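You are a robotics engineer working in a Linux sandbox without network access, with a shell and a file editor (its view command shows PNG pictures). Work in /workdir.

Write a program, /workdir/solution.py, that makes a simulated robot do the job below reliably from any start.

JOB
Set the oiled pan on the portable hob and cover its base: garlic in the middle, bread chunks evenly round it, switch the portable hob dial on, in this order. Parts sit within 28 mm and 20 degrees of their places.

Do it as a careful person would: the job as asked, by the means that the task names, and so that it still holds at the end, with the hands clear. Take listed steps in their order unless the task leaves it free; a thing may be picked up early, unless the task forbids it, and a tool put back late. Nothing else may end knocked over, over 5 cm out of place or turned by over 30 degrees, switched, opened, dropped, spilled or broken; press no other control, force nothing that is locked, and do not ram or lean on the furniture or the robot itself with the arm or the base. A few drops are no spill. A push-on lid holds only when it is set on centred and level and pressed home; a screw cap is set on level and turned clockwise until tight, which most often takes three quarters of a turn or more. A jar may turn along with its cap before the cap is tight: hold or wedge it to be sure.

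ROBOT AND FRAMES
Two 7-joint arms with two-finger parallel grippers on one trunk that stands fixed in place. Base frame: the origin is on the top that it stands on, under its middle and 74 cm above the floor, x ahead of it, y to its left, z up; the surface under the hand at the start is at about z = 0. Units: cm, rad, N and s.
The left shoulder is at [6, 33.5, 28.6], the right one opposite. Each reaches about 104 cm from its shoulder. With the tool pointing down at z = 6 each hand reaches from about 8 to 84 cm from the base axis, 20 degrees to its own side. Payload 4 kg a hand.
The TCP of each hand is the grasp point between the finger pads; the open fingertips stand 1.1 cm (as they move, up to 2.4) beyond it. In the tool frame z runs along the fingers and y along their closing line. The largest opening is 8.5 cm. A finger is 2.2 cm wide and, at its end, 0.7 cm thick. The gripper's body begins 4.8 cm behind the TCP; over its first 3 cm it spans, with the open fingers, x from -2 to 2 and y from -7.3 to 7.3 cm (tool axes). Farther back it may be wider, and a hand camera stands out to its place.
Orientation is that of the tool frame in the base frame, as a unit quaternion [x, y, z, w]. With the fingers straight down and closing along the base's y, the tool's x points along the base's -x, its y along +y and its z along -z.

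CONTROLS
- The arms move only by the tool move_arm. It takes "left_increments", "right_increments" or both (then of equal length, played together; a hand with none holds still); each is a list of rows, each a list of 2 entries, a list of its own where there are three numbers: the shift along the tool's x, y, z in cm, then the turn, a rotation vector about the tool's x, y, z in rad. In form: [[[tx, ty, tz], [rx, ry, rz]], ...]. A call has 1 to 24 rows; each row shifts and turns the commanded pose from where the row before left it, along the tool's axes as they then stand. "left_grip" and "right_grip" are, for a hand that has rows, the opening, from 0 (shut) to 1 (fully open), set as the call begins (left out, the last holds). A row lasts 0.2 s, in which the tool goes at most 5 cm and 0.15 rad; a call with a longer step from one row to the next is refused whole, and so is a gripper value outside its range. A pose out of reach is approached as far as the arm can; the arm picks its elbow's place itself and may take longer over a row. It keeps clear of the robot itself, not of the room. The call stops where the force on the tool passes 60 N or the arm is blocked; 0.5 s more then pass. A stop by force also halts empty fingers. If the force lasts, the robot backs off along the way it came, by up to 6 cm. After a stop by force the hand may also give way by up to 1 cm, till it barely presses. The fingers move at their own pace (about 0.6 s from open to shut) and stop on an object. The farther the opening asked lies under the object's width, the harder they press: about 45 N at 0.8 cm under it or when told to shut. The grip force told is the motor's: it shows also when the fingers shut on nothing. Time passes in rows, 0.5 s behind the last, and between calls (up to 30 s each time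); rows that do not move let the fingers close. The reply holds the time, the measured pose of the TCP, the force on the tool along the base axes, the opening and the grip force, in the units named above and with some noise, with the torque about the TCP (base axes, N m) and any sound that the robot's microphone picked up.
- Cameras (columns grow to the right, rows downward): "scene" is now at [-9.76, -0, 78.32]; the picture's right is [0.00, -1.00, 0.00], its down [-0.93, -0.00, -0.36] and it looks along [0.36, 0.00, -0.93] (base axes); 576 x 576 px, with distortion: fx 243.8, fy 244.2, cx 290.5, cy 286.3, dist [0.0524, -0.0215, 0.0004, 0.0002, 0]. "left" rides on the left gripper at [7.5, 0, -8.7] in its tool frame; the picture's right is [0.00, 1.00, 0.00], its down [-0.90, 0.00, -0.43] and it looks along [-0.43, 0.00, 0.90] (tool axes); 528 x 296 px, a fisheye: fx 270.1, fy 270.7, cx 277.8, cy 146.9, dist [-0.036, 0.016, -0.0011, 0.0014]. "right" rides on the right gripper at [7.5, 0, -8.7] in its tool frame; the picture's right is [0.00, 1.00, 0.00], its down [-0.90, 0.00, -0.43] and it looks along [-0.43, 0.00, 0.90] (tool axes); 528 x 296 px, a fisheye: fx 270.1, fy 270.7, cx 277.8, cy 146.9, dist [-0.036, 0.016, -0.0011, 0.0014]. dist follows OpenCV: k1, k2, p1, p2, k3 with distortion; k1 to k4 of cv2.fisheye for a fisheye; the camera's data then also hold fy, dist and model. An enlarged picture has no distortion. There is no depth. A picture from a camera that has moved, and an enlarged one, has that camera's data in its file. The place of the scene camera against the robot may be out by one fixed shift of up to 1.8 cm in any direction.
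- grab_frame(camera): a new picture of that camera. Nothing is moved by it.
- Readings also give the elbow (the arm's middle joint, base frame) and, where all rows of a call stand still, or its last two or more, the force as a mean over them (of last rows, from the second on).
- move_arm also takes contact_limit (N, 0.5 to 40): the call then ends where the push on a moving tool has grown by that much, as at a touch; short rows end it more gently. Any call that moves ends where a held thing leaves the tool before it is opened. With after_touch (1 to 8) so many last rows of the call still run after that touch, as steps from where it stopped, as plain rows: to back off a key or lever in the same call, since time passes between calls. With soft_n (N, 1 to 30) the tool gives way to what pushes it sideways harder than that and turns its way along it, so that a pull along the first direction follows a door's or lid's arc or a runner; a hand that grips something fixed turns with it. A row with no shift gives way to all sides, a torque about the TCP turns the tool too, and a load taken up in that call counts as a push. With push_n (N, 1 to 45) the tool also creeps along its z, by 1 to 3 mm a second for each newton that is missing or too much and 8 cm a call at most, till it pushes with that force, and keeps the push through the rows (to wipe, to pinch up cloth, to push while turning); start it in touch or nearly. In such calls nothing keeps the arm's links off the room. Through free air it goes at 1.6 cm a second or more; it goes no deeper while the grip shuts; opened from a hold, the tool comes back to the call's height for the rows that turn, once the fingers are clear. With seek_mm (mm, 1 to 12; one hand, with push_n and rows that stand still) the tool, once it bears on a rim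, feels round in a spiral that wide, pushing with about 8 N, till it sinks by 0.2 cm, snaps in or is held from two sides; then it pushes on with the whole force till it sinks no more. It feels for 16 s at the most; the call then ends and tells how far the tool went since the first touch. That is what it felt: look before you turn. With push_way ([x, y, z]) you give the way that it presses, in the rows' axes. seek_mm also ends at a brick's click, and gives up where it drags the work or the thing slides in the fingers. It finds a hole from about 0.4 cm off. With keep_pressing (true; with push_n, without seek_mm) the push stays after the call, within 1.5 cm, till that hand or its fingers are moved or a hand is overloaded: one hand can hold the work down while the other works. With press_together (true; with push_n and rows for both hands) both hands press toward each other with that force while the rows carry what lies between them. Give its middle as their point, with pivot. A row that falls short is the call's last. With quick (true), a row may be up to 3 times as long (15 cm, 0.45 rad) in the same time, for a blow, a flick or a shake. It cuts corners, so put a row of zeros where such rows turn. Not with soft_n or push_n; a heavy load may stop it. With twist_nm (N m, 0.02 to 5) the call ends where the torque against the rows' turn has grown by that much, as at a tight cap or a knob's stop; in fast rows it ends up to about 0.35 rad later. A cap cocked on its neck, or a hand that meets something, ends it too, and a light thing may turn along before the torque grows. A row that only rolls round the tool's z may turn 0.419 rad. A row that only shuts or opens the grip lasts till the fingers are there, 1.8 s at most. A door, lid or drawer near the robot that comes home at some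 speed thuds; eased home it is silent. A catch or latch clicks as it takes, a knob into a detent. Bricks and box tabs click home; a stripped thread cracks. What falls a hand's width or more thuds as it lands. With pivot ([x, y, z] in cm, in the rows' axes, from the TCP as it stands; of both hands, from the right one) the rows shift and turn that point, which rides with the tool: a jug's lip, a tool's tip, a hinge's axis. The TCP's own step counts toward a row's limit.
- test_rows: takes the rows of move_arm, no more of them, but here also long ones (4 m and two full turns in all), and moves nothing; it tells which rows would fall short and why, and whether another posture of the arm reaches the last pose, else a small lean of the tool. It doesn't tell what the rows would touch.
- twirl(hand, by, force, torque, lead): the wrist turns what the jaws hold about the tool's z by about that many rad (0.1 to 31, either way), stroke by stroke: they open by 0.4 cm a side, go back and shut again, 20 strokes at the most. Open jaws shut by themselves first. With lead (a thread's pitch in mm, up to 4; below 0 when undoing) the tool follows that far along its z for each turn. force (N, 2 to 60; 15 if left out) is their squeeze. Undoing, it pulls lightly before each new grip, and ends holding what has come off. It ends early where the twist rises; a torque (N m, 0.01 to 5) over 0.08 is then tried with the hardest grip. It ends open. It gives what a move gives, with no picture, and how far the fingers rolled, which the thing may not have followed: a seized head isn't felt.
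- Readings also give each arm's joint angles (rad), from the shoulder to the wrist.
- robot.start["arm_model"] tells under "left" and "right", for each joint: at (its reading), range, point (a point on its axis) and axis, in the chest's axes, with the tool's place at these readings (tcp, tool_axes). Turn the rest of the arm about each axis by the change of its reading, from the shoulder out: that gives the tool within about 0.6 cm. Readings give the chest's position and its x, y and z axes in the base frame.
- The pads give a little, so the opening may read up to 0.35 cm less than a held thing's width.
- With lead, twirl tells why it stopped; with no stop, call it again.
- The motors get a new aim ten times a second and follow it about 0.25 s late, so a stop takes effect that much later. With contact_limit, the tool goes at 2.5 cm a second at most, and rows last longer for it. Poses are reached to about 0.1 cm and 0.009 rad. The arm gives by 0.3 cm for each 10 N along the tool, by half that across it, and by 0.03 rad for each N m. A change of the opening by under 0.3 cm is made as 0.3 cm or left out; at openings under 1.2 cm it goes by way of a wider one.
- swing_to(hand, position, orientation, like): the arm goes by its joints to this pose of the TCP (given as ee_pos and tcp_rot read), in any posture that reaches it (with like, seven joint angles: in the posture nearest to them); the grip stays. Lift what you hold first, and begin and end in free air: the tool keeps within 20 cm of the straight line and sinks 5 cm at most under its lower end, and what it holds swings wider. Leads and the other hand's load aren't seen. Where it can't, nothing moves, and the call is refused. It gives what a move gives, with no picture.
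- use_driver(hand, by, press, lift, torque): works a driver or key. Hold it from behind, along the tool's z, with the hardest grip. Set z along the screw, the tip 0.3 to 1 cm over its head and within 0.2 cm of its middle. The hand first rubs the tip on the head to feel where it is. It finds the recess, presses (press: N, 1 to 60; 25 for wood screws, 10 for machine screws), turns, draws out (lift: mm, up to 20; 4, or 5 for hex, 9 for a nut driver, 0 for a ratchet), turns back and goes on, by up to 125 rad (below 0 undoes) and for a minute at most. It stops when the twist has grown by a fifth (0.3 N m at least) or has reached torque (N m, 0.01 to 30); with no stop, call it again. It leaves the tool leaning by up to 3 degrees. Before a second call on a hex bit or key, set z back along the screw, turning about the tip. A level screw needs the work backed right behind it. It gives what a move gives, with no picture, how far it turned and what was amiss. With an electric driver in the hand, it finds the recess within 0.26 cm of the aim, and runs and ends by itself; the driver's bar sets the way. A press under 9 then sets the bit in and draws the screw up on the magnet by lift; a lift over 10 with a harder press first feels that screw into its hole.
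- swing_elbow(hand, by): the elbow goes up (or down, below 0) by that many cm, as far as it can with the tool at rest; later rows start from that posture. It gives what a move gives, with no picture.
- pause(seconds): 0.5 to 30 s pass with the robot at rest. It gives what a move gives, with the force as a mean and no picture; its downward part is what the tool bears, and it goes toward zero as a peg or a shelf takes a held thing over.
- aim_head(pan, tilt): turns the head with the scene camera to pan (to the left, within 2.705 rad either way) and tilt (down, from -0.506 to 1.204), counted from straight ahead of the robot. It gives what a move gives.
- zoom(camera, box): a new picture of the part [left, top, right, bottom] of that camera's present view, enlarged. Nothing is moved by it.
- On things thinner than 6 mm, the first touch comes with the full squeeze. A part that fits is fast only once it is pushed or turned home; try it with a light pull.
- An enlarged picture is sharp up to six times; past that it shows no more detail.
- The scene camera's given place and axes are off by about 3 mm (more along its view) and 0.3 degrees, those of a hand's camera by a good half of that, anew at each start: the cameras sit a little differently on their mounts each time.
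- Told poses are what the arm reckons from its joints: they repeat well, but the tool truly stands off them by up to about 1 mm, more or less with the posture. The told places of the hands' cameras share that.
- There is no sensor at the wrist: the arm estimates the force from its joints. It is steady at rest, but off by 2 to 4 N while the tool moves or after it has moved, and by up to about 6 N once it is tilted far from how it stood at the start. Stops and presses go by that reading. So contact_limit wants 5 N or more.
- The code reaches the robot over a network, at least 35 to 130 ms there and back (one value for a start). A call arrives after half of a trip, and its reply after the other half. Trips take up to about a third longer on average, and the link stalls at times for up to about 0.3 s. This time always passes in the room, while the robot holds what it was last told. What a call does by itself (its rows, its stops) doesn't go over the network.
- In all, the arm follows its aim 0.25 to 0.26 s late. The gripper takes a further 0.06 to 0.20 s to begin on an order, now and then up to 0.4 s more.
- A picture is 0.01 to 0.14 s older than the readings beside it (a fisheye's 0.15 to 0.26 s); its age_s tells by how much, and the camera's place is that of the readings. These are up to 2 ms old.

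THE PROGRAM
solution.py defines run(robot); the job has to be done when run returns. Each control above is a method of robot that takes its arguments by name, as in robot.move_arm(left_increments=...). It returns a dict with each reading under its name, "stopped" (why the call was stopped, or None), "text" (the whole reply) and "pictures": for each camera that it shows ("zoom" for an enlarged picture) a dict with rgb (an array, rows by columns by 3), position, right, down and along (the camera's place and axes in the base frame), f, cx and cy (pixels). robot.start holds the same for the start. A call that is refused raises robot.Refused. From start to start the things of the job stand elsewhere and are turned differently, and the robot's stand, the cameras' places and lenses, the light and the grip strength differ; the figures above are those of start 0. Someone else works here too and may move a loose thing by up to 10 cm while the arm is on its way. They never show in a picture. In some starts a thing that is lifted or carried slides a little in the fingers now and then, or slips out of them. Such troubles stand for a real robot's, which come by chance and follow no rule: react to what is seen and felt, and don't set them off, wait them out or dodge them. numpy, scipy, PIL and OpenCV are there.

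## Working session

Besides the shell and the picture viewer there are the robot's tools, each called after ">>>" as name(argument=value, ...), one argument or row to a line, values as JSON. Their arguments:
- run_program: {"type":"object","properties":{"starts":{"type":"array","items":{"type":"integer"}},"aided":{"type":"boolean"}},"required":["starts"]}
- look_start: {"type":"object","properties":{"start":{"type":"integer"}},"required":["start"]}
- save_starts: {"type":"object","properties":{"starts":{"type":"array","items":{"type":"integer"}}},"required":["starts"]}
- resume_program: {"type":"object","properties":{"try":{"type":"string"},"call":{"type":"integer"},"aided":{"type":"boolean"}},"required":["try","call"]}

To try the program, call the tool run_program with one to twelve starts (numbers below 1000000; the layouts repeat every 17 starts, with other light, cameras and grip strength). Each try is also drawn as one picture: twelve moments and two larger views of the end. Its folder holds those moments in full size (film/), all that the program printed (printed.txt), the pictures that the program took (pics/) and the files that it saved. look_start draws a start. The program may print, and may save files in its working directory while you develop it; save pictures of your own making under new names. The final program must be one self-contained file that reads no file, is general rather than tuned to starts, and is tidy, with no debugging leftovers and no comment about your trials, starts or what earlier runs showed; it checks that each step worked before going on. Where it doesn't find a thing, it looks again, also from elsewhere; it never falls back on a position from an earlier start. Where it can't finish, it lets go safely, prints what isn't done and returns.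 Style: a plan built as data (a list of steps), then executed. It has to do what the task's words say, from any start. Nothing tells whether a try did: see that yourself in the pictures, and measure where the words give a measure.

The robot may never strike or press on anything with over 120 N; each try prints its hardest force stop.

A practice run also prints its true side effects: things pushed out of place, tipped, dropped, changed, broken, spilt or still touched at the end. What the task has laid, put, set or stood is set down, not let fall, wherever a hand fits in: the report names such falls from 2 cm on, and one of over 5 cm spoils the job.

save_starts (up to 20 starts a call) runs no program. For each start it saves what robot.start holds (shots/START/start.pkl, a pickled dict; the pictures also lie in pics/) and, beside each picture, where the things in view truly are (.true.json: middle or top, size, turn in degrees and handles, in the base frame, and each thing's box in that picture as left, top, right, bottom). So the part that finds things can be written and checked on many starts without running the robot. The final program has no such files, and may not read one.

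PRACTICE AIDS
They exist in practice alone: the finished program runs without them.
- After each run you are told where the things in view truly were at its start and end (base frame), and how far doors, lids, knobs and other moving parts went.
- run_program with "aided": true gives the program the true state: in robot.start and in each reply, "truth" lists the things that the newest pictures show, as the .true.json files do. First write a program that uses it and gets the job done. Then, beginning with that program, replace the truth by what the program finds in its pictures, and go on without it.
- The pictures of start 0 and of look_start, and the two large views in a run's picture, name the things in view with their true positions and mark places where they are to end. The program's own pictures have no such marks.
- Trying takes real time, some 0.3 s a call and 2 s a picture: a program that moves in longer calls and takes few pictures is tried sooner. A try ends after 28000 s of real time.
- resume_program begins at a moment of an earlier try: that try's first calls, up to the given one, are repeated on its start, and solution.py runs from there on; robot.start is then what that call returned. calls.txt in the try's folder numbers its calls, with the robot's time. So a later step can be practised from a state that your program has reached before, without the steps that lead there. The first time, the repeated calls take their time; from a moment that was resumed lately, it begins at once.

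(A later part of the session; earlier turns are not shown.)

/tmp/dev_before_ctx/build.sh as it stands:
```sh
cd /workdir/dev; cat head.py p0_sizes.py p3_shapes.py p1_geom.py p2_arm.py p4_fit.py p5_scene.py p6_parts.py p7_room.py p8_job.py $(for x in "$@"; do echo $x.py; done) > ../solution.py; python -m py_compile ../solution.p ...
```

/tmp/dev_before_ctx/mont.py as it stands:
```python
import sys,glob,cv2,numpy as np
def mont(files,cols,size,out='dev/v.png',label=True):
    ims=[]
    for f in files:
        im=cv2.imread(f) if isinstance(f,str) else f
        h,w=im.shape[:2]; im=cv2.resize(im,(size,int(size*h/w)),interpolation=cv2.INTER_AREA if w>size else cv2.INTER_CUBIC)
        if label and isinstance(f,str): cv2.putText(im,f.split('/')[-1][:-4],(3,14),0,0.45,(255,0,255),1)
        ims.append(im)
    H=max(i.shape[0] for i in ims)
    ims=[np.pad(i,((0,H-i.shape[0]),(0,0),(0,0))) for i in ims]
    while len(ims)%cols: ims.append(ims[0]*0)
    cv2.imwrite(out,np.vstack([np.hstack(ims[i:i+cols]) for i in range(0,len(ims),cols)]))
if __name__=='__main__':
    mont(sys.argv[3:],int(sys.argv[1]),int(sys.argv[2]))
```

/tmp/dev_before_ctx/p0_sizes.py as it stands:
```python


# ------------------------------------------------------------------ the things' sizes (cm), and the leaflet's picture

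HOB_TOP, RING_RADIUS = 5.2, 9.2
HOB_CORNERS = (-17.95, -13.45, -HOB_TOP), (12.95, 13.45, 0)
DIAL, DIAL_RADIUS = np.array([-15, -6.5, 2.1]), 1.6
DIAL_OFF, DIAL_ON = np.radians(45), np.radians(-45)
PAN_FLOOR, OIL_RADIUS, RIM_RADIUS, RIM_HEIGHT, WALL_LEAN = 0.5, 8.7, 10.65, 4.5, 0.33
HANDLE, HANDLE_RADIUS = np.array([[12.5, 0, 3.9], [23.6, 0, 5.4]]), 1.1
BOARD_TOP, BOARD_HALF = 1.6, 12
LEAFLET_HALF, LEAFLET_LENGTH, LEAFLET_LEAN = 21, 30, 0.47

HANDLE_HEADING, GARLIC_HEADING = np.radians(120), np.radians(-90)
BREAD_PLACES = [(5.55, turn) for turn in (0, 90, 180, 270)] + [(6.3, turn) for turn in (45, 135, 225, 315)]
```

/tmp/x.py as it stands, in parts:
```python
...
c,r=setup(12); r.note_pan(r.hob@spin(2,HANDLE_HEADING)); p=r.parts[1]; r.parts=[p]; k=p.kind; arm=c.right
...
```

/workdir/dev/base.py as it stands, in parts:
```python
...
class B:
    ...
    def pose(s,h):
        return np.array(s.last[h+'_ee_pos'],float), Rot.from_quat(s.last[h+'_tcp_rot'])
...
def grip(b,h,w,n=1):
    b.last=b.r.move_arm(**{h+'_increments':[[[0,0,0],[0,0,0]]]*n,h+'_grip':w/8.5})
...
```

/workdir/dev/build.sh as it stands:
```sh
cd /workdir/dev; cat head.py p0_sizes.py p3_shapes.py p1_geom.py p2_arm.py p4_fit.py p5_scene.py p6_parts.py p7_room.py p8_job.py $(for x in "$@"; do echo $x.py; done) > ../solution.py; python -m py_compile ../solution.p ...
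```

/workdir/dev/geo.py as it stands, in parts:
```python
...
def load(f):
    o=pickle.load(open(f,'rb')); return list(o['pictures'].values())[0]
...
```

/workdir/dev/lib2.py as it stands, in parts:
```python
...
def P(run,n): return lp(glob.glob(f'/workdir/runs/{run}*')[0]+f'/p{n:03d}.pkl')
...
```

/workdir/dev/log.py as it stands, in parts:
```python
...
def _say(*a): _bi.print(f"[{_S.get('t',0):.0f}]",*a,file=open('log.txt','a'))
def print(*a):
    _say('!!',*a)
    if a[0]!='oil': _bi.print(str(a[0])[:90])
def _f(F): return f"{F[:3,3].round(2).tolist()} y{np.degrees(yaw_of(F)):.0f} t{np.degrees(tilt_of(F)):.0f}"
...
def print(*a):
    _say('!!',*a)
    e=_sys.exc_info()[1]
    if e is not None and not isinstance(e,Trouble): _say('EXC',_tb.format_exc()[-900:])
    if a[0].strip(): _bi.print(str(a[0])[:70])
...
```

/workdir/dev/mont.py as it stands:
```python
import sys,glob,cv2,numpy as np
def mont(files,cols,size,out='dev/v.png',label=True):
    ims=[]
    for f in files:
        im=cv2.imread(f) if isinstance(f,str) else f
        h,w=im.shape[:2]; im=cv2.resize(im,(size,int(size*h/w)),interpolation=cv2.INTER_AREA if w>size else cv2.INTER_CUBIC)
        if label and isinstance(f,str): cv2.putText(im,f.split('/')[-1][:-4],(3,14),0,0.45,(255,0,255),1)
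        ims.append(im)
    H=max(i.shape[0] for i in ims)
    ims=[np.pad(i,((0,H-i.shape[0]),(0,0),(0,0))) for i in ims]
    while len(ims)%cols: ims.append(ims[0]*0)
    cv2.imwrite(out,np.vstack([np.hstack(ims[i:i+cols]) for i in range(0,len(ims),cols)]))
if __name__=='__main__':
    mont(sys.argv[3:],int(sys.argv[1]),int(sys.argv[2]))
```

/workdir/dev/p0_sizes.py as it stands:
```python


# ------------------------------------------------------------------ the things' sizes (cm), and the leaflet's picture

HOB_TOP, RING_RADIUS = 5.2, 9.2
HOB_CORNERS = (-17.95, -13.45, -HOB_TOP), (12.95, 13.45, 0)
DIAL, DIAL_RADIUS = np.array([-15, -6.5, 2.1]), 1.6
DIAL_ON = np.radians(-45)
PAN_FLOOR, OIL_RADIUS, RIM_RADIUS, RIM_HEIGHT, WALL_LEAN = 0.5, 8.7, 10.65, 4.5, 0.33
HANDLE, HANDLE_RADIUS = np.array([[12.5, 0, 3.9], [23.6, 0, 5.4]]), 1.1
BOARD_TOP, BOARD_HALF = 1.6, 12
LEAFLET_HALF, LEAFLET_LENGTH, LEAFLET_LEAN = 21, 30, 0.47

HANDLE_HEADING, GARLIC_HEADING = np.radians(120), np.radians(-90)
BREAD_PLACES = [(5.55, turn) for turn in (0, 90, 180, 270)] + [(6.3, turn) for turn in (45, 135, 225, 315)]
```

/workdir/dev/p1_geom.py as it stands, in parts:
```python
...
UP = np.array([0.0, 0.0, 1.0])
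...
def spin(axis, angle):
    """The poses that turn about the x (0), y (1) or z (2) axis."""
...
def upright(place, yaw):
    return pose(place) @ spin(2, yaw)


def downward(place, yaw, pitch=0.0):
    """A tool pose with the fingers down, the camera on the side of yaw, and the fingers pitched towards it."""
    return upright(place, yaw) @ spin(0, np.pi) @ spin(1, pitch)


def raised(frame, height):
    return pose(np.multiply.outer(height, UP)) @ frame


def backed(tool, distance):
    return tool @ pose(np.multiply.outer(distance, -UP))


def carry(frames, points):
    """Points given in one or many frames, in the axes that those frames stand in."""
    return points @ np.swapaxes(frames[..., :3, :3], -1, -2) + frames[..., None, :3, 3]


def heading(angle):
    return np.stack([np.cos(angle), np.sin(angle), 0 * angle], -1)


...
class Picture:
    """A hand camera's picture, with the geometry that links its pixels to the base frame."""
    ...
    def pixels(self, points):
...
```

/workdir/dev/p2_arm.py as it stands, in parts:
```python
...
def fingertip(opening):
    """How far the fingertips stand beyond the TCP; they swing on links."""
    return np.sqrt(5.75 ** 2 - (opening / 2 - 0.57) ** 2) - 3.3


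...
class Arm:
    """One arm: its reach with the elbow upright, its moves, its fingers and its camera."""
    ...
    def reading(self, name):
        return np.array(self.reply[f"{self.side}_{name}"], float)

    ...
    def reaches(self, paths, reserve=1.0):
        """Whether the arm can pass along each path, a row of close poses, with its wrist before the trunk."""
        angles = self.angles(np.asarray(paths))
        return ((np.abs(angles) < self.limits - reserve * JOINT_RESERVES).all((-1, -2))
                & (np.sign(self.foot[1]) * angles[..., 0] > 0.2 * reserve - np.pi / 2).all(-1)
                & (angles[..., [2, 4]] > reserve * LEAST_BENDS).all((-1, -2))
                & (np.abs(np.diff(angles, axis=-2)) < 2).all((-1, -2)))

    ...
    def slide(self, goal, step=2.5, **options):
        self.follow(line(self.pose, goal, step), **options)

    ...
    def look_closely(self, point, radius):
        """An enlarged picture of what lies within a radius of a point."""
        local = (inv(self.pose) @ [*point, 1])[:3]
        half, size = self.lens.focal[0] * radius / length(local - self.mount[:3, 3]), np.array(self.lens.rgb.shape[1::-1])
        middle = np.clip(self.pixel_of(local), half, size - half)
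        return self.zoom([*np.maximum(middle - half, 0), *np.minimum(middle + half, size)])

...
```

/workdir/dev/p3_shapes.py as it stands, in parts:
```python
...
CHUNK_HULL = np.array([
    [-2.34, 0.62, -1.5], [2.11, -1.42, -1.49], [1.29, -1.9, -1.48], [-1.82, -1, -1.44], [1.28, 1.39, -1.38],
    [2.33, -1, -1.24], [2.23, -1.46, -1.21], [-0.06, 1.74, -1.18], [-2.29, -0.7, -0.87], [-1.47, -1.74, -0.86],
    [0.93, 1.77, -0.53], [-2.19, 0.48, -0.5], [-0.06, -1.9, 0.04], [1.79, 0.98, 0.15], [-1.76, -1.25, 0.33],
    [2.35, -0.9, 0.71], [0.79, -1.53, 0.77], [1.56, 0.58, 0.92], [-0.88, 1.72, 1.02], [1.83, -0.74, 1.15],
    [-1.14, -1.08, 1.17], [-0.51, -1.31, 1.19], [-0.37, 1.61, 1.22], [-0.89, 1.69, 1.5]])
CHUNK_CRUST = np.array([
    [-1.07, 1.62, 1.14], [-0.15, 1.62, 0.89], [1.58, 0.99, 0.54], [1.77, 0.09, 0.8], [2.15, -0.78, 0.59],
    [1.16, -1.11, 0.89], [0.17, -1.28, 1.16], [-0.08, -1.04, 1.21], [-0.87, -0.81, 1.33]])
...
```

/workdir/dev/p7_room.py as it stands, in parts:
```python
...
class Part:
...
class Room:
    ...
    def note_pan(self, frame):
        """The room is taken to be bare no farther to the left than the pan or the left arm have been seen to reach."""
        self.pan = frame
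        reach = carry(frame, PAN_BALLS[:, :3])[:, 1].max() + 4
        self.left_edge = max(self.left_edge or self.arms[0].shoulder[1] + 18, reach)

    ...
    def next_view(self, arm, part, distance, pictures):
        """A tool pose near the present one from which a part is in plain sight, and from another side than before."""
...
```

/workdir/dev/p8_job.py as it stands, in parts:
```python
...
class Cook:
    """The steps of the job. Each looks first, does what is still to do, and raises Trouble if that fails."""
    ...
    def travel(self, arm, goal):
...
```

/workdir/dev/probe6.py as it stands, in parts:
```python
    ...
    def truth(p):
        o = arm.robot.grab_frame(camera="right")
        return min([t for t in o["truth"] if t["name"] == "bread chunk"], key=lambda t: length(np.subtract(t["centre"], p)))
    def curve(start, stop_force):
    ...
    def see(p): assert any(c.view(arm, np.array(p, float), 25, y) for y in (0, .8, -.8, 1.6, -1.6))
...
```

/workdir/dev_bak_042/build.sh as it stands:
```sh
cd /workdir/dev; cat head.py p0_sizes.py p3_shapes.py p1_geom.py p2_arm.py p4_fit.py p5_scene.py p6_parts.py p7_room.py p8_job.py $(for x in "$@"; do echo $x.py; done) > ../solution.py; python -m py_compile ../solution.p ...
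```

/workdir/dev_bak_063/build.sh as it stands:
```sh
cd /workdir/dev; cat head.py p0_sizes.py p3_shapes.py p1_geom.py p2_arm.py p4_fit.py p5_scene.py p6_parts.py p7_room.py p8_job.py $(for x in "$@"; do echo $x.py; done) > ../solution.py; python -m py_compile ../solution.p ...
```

>>> resume_program(
  try="067_start1054",
  call=920,
  aided=true,
)

```text
start 1054: the program crashed; ended at 1771 s after 6 calls; force stops 0; side effects: none; picture: runs/070_start1054/film.png
truly, at the start (base frame, cm): oiled pan middle [47.2, 26.5, 3.3], turned 15.0 degrees; garlic clove middle [43.6, -16.4, 0.9], turned -55.0 degrees; bread chunk middle [27.3, -11.7, 2.3], turned -178.0 degrees; bread chunk middle [29.6, -38.6, 2.4], turned -73.0 degrees; bread chunk middle [13.4, -18.8, 1.5], turned -22.0 degrees; bread chunk middle [22.6, -34.9, 3.1], turned -23.0 degrees; bread chunk middle [39.9, -41.7, 1.5], turned 63.0 degrees; bread chunk middle [15.7, -27.1, 1.5], turned 80.0 degrees; bread chunk middle [37.8, -24.9, 3.1], turned 91.0 degrees; bread chunk middle [40.6, -34.9, 3.1], turned -162.0 degrees; portable hob dial middle [18.8, -3.1, 6.3], turned to 0.0 degrees (shut 0.0, open 90.0); leaflet middle [57.4, -26.6, 13.3], turned -90.0 degrees; bread board middle [30.0, -25.1, 0.8], turned -90.0 degrees
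truly, at the end (base frame, cm): oiled pan middle [30.8, 9.4, 8.5], turned -150.0 degrees; garlic clove middle [34.2, 4.1, 6.6], turned -91.0 degrees; bread chunk middle [27.3, -11.7, 2.3], turned -178.0 degrees; bread chunk middle [28.6, 4.4, 7.2], turned 176.0 degrees; bread chunk middle [34.0, -1.0, 7.2], turned -93.0 degrees; bread chunk middle [46.0, -24.1, 1.5], turned -50.0 degrees; bread chunk middle [14.1, -26.4, 1.4], turned 123.0 degrees; bread chunk middle [16.2, -30.0, 1.5], turned 99.0 degrees; bread chunk middle [34.3, 9.7, 7.2], turned 92.0 degrees; bread chunk middle [39.6, 4.0, 7.2], turned -2.0 degrees; portable hob dial middle [18.8, -3.1, 6.3], turned to 0.0 degrees (shut 0.0, open 90.0); bread board middle [29.9, -25.1, 0.8], turned -90.0 degrees; leaflet middle [57.4, -26.6, 13.3], turned -90.0 degrees
truly, parts that move: portable hob dial turns from 0 (shut) to 90 (open) degrees: 0 at the start, 0 to 0 on the way, 0 at the end
Traceback (most recent call last):
  File "solution.py", line 1972, in run
    see(p)
    ~~~^^^
  File "solution.py", line 1967, in see
    def see(p): assert any(c.view(arm, np.array(p, float), 25, y) for y in (0, .8, -.8, 1.6, -1.6))
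                       ~~~^^^^^^^^^^^^^^^^^^^^^^^^^^^^^^^^^^^^^^^^^^^^^^^^^^^^^^^^^^^^^^^^^^^^^^^^^
AssertionError
```

```bash
cd /workdir && python - <<'E'
s=open('dev/probe6.py').read()
i=s.index("    def see(p)")
s=s[:i]+'''    kind = c.kinds["bread chunk"]
    arm.grip(4.0)
    arm.slide(backed(arm.pose, 9), slack=9)
    A, B = Part(kind, upright((14.1, -26.4, 1.5), np.radians(123))), Part(kind, upright((16.2, -30, 1.5), np.radians(99)))
    c.room.parts = [A, B]
    p = np.array([15, -28, 1.5]); pics = []
    for n in range(2):
        c.travel(arm, c.room.next_view(arm, A, 25, pics))
        pics.append(arm.look_closely(p, 6)); cv2.imwrite(f'two{n}.png', pics[-1].rgb[..., ::-1])
    c.room.parts = [B]
    for flip in (0, np.pi):
        tool = downward(B.frame[:3, 3] + (fingertip(3.5) - 0.9) * UP + 0.3 * heading(np.radians(279)), np.radians(99) + flip)
        if arm.reaches(tool[None]): break
    arm.grip(4.4)
    c.travel(arm, raised(tool, 8)); arm.slide(tool, contact_limit=6, slack=9)
    _bi.print(_f(arm.pose), _f(tool))
    curve(3.8, 99)
    _bi.print(truth(B.frame[:3, 3]))
    curve(3.6, 0.9)
    arm.grip(4.4); arm.slide(backed(arm.pose, 9), slack=9)
'''
open('dev/probe6.py','w').write(s)
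E
sh dev/build.sh log probe6
```

```text
1986 ../solution.py
```

>>> resume_program(
  try="067_start1054",
  call=920,
  aided=true,
)

```text
start 1054: the program crashed; ended at 1779 s after 10 calls; force stops 0; side effects: none; picture: runs/071_start1054/film.png
truly, at the start (base frame, cm): oiled pan middle [47.2, 26.5, 3.3], turned 15.0 degrees; garlic clove middle [43.6, -16.4, 0.9], turned -55.0 degrees; bread chunk middle [27.3, -11.7, 2.3], turned -178.0 degrees; bread chunk middle [29.6, -38.6, 2.4], turned -73.0 degrees; bread chunk middle [13.4, -18.8, 1.5], turned -22.0 degrees; bread chunk middle [22.6, -34.9, 3.1], turned -23.0 degrees; bread chunk middle [39.9, -41.7, 1.5], turned 63.0 degrees; bread chunk middle [15.7, -27.1, 1.5], turned 80.0 degrees; bread chunk middle [37.8, -24.9, 3.1], turned 91.0 degrees; bread chunk middle [40.6, -34.9, 3.1], turned -162.0 degrees; portable hob dial middle [18.8, -3.1, 6.3], turned to 0.0 degrees (shut 0.0, open 90.0); leaflet middle [57.4, -26.6, 13.3], turned -90.0 degrees; bread board middle [30.0, -25.1, 0.8], turned -90.0 degrees
truly, at the end (base frame, cm): oiled pan middle [30.8, 9.4, 8.5], turned -150.0 degrees; garlic clove middle [34.2, 4.1, 6.6], turned -91.0 degrees; bread chunk middle [27.3, -11.7, 2.3], turned -178.0 degrees; bread chunk middle [28.6, 4.4, 7.2], turned 176.0 degrees; bread chunk middle [34.0, -1.0, 7.2], turned -93.0 degrees; bread chunk middle [46.0, -24.1, 1.5], turned -50.0 degrees; bread chunk middle [14.1, -26.4, 1.4], turned 122.0 degrees; bread chunk middle [16.2, -30.0, 1.5], turned 99.0 degrees; bread chunk middle [34.3, 9.7, 7.2], turned 92.0 degrees; bread chunk middle [39.6, 4.0, 7.2], turned -2.0 degrees; portable hob dial middle [18.8, -3.1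, 6.3], turned to 0.0 degrees (shut 0.0, open 90.0); bread board middle [29.9, -25.1, 0.8], turned -90.0 degrees; leaflet middle [57.4, -26.6, 13.3], turned -90.0 degrees
truly, parts that move: portable hob dial turns from 0 (shut) to 90 (open) degrees: 0 at the start, 0 to 0 on the way, 0 at the end
Traceback (most recent call last):
  File "solution.py", line 1981, in run
    c.travel(arm, raised(tool, 8)); arm.slide(tool, contact_limit=6, slack=9)
    ~~~~~~~~^^^^^^^^^^^^^^^^^^^^^^
  File "solution.py", line 1402, in travel
    raise Trouble(f"the {arm.side} hand has no room where it should go")
<run_path>.Trouble: the right hand has no room where it should go
```

```bash
cd /workdir && rm -f dev/v.png && python - <<'E'
import cv2,numpy as np
I=[cv2.resize(cv2.imread(f'runs/071_start1054/two{n}.png'),(520,520)) for n in (0,1)]
cv2.imwrite('dev/v.png',np.hstack(I))
E
```

```text
(no output)
```

View /workdir/dev/v.png

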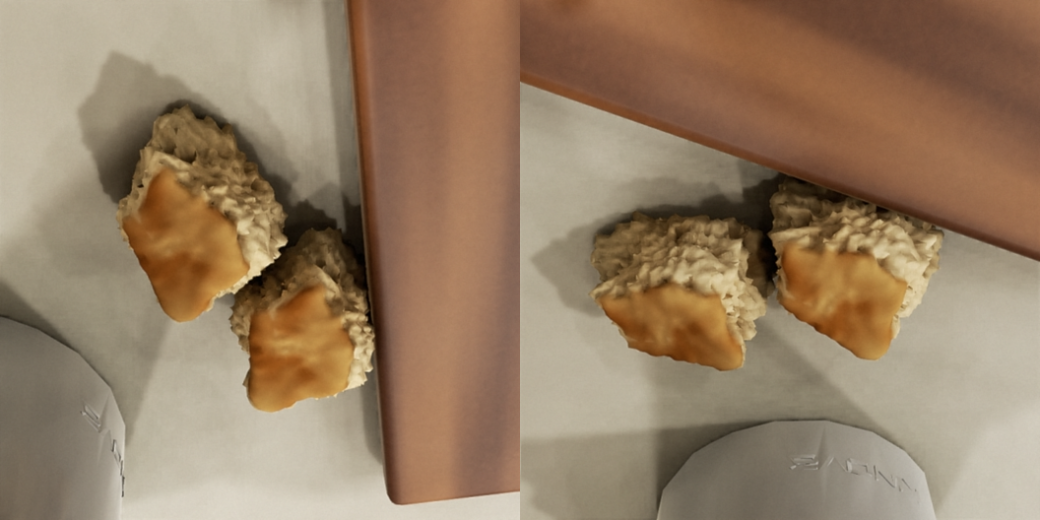

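```bash
cd /workdir && python - <<'E'
import glob,re
for f in sorted(glob.glob('runs/*/log.txt')):
    n=int(f.split('/')[1][:3])
    if n<37 or n>61: continue
    L=open(f).read().split('\n'); picks=sum(' pick ' in l for l in L); out=[]
    for i,l in enumerate(L):
        if 'STOP' in l and 'held' in l and 'right' in l:
            nxt=next((x for x in L[i+1:] if 'STOP' not in x and 'posture' not in x),'')
            if ' pick ' in nxt or 'found no' in nxt: out.append(l[:28]+' -> '+nxt[:130])
    print(f[5:20],picks,'picks',len(out))
    for o in out: print('    ',o)
E
```

```text
037_start24/log 8 picks 0
038_start18/log 14 picks 0
038_start20/log 4 picks 0
038_start21/log 11 picks 2
     [739] STOP row 3 (right hand -> [747] pick cost 2.1 w3.67 gap 0.7 slant 0 3.91>3.97/0.0 3.36>3.39/0.9 goal [34.82, 4.58, 7.2] y-137 t0 call 390 
     [797] STOP row 3 (right hand -> [801] pick cost 1.3 w4.49 gap 0.7 slant 7 4.66>4.67/0.2 4.11>4.15/1.5 DRAG goal [38.11, -17.24, 3.1] y-143 t0 call 416 
038_start22/log 12 picks 0
038_start23/log 10 picks 1
     [327] STOP row 3 (right hand -> [334] pick cost 2.6 w3.67 gap 0.7 slant 15 3.84>3.85/0.1 3.29>3.31/1.5 goal [33.55, -1.84, 7.2] y180 t0 call 154 
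038_start26/log 12 picks 0
041_start20/log 0 picks 0
042_start25/log 1 picks 0
042_start27/log 16 picks 1
     [281] STOP row 3 (right hand -> [285] pick cost 2.8 w2.26 gap 0.7 slant 15 2.58>2.56/0.0 2.03>2.2/5.5 goal [38.92, -1.8, 6.55] y-90 t0 call 140 
042_start28/log 10 picks 2
     [212] STOP row 3 (right hand -> [219] pick cost 2.1 w3.67 gap 0.7 slant 15 3.84>3.87/0.1 3.29>3.36/1.4 goal [44.69, 8.02, 7.2] y-2 t0 call 99 
     [428] STOP row 3 (right hand -> [434] pick cost 2.3 w3.67 gap 0.7 slant 0 3.84>3.87/0.1 3.29>3.36/2.1 goal [43.75, 12.51, 7.2] y43 t0 call 217 
042_start31/log 12 picks 1
     [489] STOP row 3 (right hand -> [495] pick cost 2.3 w3.67 gap 0.7 slant 0 3.84>3.82/0.1 3.29>3.31/2.5 goal [43.28, 8.51, 7.2] y47 t0 call 261 
042_start33/log 12 picks 1
     [569] STOP row 3 (right hand -> [573] pick cost 2.3 w3.67 gap 0.7 slant 0 3.99>3.96/0.0 3.44>3.48/1.5 goal [35.1, 12.92, 7.2] y129 t0 call 282 
042_start37/log 16 picks 1
     [817] STOP row 3 (right hand -> [823] !! lay a garlic clove in place 0: the fingers found no garlic clove
043_start25/log 20 picks 1
     [447] STOP row 3 (right hand -> [451] pick cost 1.8 w4.23 gap 0.7 slant 15 4.47>4.46/0.0 3.92>3.99/0.5 goal [38.61, 18.68, 7.2] y86 t0 call 203 
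043_start30/log 16 picks 1
     [544] STOP row 3 (right hand -> [550] pick cost 3.0 w2.73 gap 0.7 slant 19 2.60>2.65/0.1 2.05>2.09/1.9 DRAG goal [15.41, -10.24, 0.91] y-84 t0 call 237 
043_start32/log 16 picks 1
     [624] STOP row 3 (right hand -> [629] pick cost 4.1 w3.67 gap 0.7 slant 45 3.77>3.84/0.1 3.22>3.24/3.5 goal [39.5, -19.5, 3.1] y105 t0 call 315 
043_start34/log 20 picks 1
     [1611] STOP row 3 (right han -> [1619] pick cost 6.5 w4.30 gap 0.35 slant 40 3.48>3.46/0.1 2.93>2.9/0.6 DRAG goal [12.46, -11.78, 2.11] y-178 t60 call 868 
043_start41/log 13 picks 0
043_start42/log 17 picks 1
     [944] STOP row 3 (right hand -> [950] pick cost 1.9 w4.37 gap 0.7 slant 13 4.39>4.4/0.0 3.84>3.88/1.9 goal [38.0, -16.5, 3.1] y-168 t0 call 498 
046_start1012/l 29 picks 1
     [2018] STOP row 3 (right han -> [2027] pick cost 2.6 w4.23 gap 0.7 slant 30 4.47>4.47/0.2 3.92>3.96/2.3 goal [33.53, 7.97, 7.2] y180 t0 call 908 
046_start1013/l 12 picks 2
     [473] STOP row 3 (right hand -> [476] pick cost 3.1 w3.67 gap 0.7 slant 30 3.99>3.97/0.0 3.44>3.48/1.9 goal [34.28, -1.73, 7.2] y180 t0 call 255 
     [678] STOP row 3 (right hand -> [684] pick cost 5.5 w3.73 gap 0.7 slant 15 3.90>3.92/0.0 3.35>3.39/1.7 goal [41.0, -37.5, 3.1] y175 t0 call 367 
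054_start1003/l 17 picks 7
     [787] STOP row 3 (right hand -> [795] pick cost 2.7 w3.67 gap 0.7 slant 30 3.85>3.84/0.1 3.30>3.24/2.2 goal [38.59, 8.18, 7.2] y45 t0 call 438 
     [795] STOP row 7 (right hand -> [795] pick cost 2.7 w3.67 gap 0.7 slant 30 3.85>3.84/0.1 3.30>3.24/2.2 goal [38.59, 8.18, 7.2] y45 t0 call 438 
     [1076] STOP row 3 (right han -> [1080] pick cost 8.8 w4.09 gap 0.7 slant 33 4.27>4.28/0.0 3.72>3.72/0.4 goal [36.5, -24.0, 3.4] y143 t8 call 606 
     [1241] STOP row 3 (right han -> [1263] pick cost 3.6 w4.28 gap 0.7 slant 10 3.77>3.76/0.0 3.22>3.2/0.7 goal [36.5, -24.0, 3.33] y-28 t8 call 729 
     [1260] STOP row 1 (right han -> [1263] pick cost 3.6 w4.28 gap 0.7 slant 10 3.77>3.76/0.0 3.22>3.2/0.7 goal [36.5, -24.0, 3.33] y-28 t8 call 729 
     [1523] STOP row 3 (right han -> [1526] pick cost 1.6 w4.37 gap 0.7 slant 23 4.50>4.52/0.0 3.95>3.96/1.5 DRAG goal [14.58, -16.31, 1.61] y154 t97 call 897 
     [1584] STOP row 3 (right han -> [1591] pick cost 6.7 w3.69 gap 0.7 slant 16 3.84>3.84/0.0 3.29>3.32/1.5 goal [36.5, -24.0, 3.78] y-29 t32 call 934 
054_start1013/l 11 picks 1
     [249] STOP row 3 (right hand -> [253] pick cost 2.1 w3.67 gap 0.7 slant 15 3.85>3.83/0.1 3.30>3.39/2.2 goal [44.9, -1.65, 7.2] y-0 t0 call 119 
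054_start1018/l 15 picks 3
     [715] STOP row 8 (right hand -> [715] pick cost 2.9 w4.23 gap 0.7 slant 29 4.41>4.39/0.0 3.86>3.76/2.4 goal [39.5, -19.5, 3.1] y99 t0 call 384 
     [806] STOP row 3 (right hand -> [817] pick cost 3.1 w4.23 gap 0.7 slant 30 4.28>4.32/0.0 3.73>3.76/1.0 goal [39.5, -19.5, 3.1] y99 t0 call 452 
     [810] STOP row 3 (right hand -> [817] pick cost 3.1 w4.23 gap 0.7 slant 30 4.28>4.32/0.0 3.73>3.76/1.0 goal [39.5, -19.5, 3.1] y99 t0 call 452 
054_start15/log 15 picks 1
     [425] STOP row 3 (right hand -> [432] pick cost 1.7 w4.23 gap 0.7 slant 15 4.33>4.37/0.0 3.78>3.78/1.2 goal [38.97, 2.45, 7.2] y-90 t0 call 238 
057_start1024/l 4 picks 0
058_start1024/l 1 picks 0
059_start1024/l 8 picks 1
     [3208] STOP row 3 (right han -> [3216] pick cost 15.1 w3.64 gap 0.35 slant 43 3.75>3.8/0.1 3.20>3.27/1.0 goal [39.5, -19.5, 3.7] y-149 t80 call 373 
060_start1024/l 0 picks 0
061_start1024/l 7 picks 0
```

```bash
cd /workdir && cat dev/lib2.py; ls runs/071_start1054/pics; rm -f dev/v.png; python - <<'E'
exec(open('/workdir/dev/lib2.py').read())
import json
I=[]
for f in sorted(glob.glob('runs/071_start1054/pics/*zoom*.png')):
    d=json.load(open(f[:-4]+'.json')); im=cv2.imread(f); d['rgb']=im; P=Picture(d)
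    for F in (upright((14.1,-26.4,1.4),np.radians(122)),upright((16.2,-30,1.5),np.radians(99))):
        h=cv2.convexHull(P.pixels(carry(F,CHUNK_HULL)).astype(np.int32)); cv2.polylines(im,[h],True,(255,0,0),1)
        cv2.polylines(im,[P.pixels(carry(F,CHUNK_CRUST)).astype(np.int32)],True,(0,0,255),1)
    I.append(cv2.resize(im,(600,600)))
cv2.imwrite('dev/v.png',np.hstack(I))
E
```

```text
import pickle,glob,sys,os
src=''.join(open(f'/workdir/dev/{n}.py').read() for n in 'head p0_sizes p3_shapes p1_geom p2_arm p4_fit p5_scene p6_parts p7_room p8_job'.split())
exec(src)
sys.path.insert(0,'/workdir/dev')
from mont import mont
def show(ims,cols,size,out='/workdir/dev/v.png'):
    mont([np.ascontiguousarray(i[...,::-1]) if i.ndim==3 else np.dstack([i]*3) for i in ims],cols,size,out)
def lp(f):
    d=pickle.load(open(f,'rb'))
    if d['rgb'].ndim<3: d['rgb']=cv2.imdecode(d['rgb'],1)
    p=Picture(d); p.d=d
    if 'shift' in d: p.eye=p.eye+d['tool'][:3,:3]@d['shift']
    return p
def P(run,n): return lp(glob.glob(f'/workdir/runs/{run}*')[0]+f'/p{n:03d}.pkl')
def fr(F): return f"{F[:3,3].round(2).tolist()} y{np.degrees(yaw_of(F)):.0f} t{np.degrees(tilt_of(F)):.0f}"
978_left.json
978_left.png
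979_right.json
979_right.png
983_zoom.json
983_zoom.png
985_zoom.json
985_zoom.png
```

View /workdir/dev/v.png

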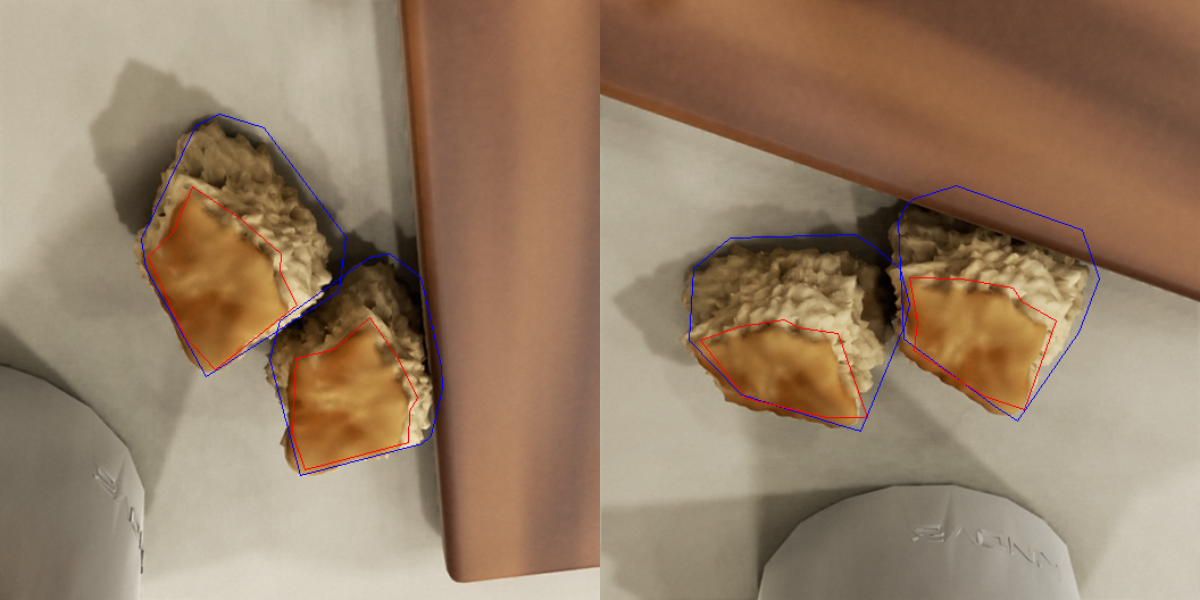

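```bash
cd /workdir && cat > dev/closings.py <<'E'

# ---- development: log every closing
_cg = Arm.close_gently; _sq = Arm.squeeze
def _squeeze(a):
    f = _sq(a); _S.setdefault('c', []).append(f"{_S['g'][-1].split('/')[0]}/{f:.1f}" if _S.get('g') else ''); return f
def _close(a, w, *r):
    _S['c'] = []; ok = _cg(a, w, *r); _say('closings', f'w{w:.2f}', ' '.join(_S['c']), 'ft', a.reading('ft_force').tolist(), 'tool', _f(a.pose)); return ok
Arm.squeeze, Arm.close_gently = _squeeze, _close
E
cat > dev/resume3.py <<'E'

# ---- development: go on from a moment at which the pan is on the hob (hob position given)
_HOB=pose([33.8,3.4,5.2])
find_hob=lambda views:_HOB.copy()
HOB_LOOKOUTS=[(40,-8)],
def _open(c): c.right.grip(4.0); c.right.slide(backed(c.right.pose,9),slack=9)
def _known(c):
    c.room.hob=_HOB.copy(); c.room.note_pan(_HOB@spin(2,HANDLE_HEADING)); c.room.left_edge=60; c.find_hob()
PLAN=[('open',_open),PLAN[0],('known',_known),('stock',Cook.take_stock)]+PLAN[4:13]+PLAN[-1:]
E
sh dev/build.sh log closings resume3
```

```text
1964 ../solution.py
```

>>> resume_program(
  try="067_start1054",
  call=920,
  aided=true,
)

```text
start 1054: the program ran to its end; ended at 1889 s after 91 calls; force stops 0; side effects: none; picture: runs/072_start1054/film.png
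truly, at the start (base frame, cm): oiled pan middle [47.2, 26.5, 3.3], turned 15.0 degrees; garlic clove middle [43.6, -16.4, 0.9], turned -55.0 degrees; bread chunk middle [27.3, -11.7, 2.3], turned -178.0 degrees; bread chunk middle [29.6, -38.6, 2.4], turned -73.0 degrees; bread chunk middle [13.4, -18.8, 1.5], turned -22.0 degrees; bread chunk middle [22.6, -34.9, 3.1], turned -23.0 degrees; bread chunk middle [39.9, -41.7, 1.5], turned 63.0 degrees; bread chunk middle [15.7, -27.1, 1.5], turned 80.0 degrees; bread chunk middle [37.8, -24.9, 3.1], turned 91.0 degrees; bread chunk middle [40.6, -34.9, 3.1], turned -162.0 degrees; portable hob dial middle [18.8, -3.1, 6.3], turned to 0.0 degrees (shut 0.0, open 90.0); leaflet middle [57.4, -26.6, 13.3], turned -90.0 degrees; bread board middle [30.0, -25.1, 0.8], turned -90.0 degrees
truly, at the end (base frame, cm): oiled pan middle [30.8, 9.4, 8.5], turned -150.0 degrees; garlic clove middle [34.2, 4.1, 6.6], turned -91.0 degrees; bread chunk middle [27.3, -11.7, 2.3], turned -178.0 degrees; bread chunk middle [28.6, 4.4, 7.2], turned 176.0 degrees; bread chunk middle [34.0, -1.0, 7.2], turned -93.0 degrees; bread chunk middle [46.0, -24.1, 1.5], turned -50.0 degrees; bread chunk middle [14.1, -26.4, 1.4], turned 122.0 degrees; bread chunk middle [16.2, -30.0, 1.5], turned 99.0 degrees; bread chunk middle [34.3, 9.7, 7.2], turned 92.0 degrees; bread chunk middle [39.6, 4.0, 7.2], turned -2.0 degrees; portable hob dial middle [18.8, -3.1, 6.3], turned to 0.0 degrees (shut 0.0, open 90.0); bread board middle [29.9, -25.1, 0.8], turned -90.0 degrees
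truly, parts that move: portable hob dial turns from 0 (shut) to 90 (open) degrees: 0 at the start, 0 to 0 on the way, 0 at the end
stock: <<run_path>.Arm object at 0x7faa61f99590>
stock: <<run_path>.Arm object at 0x7faa61f99590>
stock: <<run_path>.Arm object at 0x7faa61f99590>
stock: <<run_path>.Arm object at 0x7faa61f99590>
stock: <<run_path>.Arm object at 0x7faa61f99590>
stock: <<run_path>.Arm object at 0x7faa61f99590>
stock: <<run_path>.Arm object at 0x7faa61f99590>
stock: <<run_path>.Arm object at 0x7faa61f99590>
stock: <<run_path>.Arm object at 0x7faa61f99590>
stock: <<run_path>.Arm object at 0x7faa61f99590>
stock: <<run_path>.Arm object at 0x7faa61f99590>
stock: <<run_path>.Arm object at 0x7faa61f99590>
stock: <<run_path>.Arm object at 0x7faa61f99590>
stock: <<run_path>.Arm object at 0x7faa61f99590>
stock: <<run_path>.Arm object at 0x7faa61f99590>
stock: <<run_path>.Arm object at 0x7faa61f99590>
stock: <<run_path>.Arm object at 0x7faa61f99590>
Not done:
```

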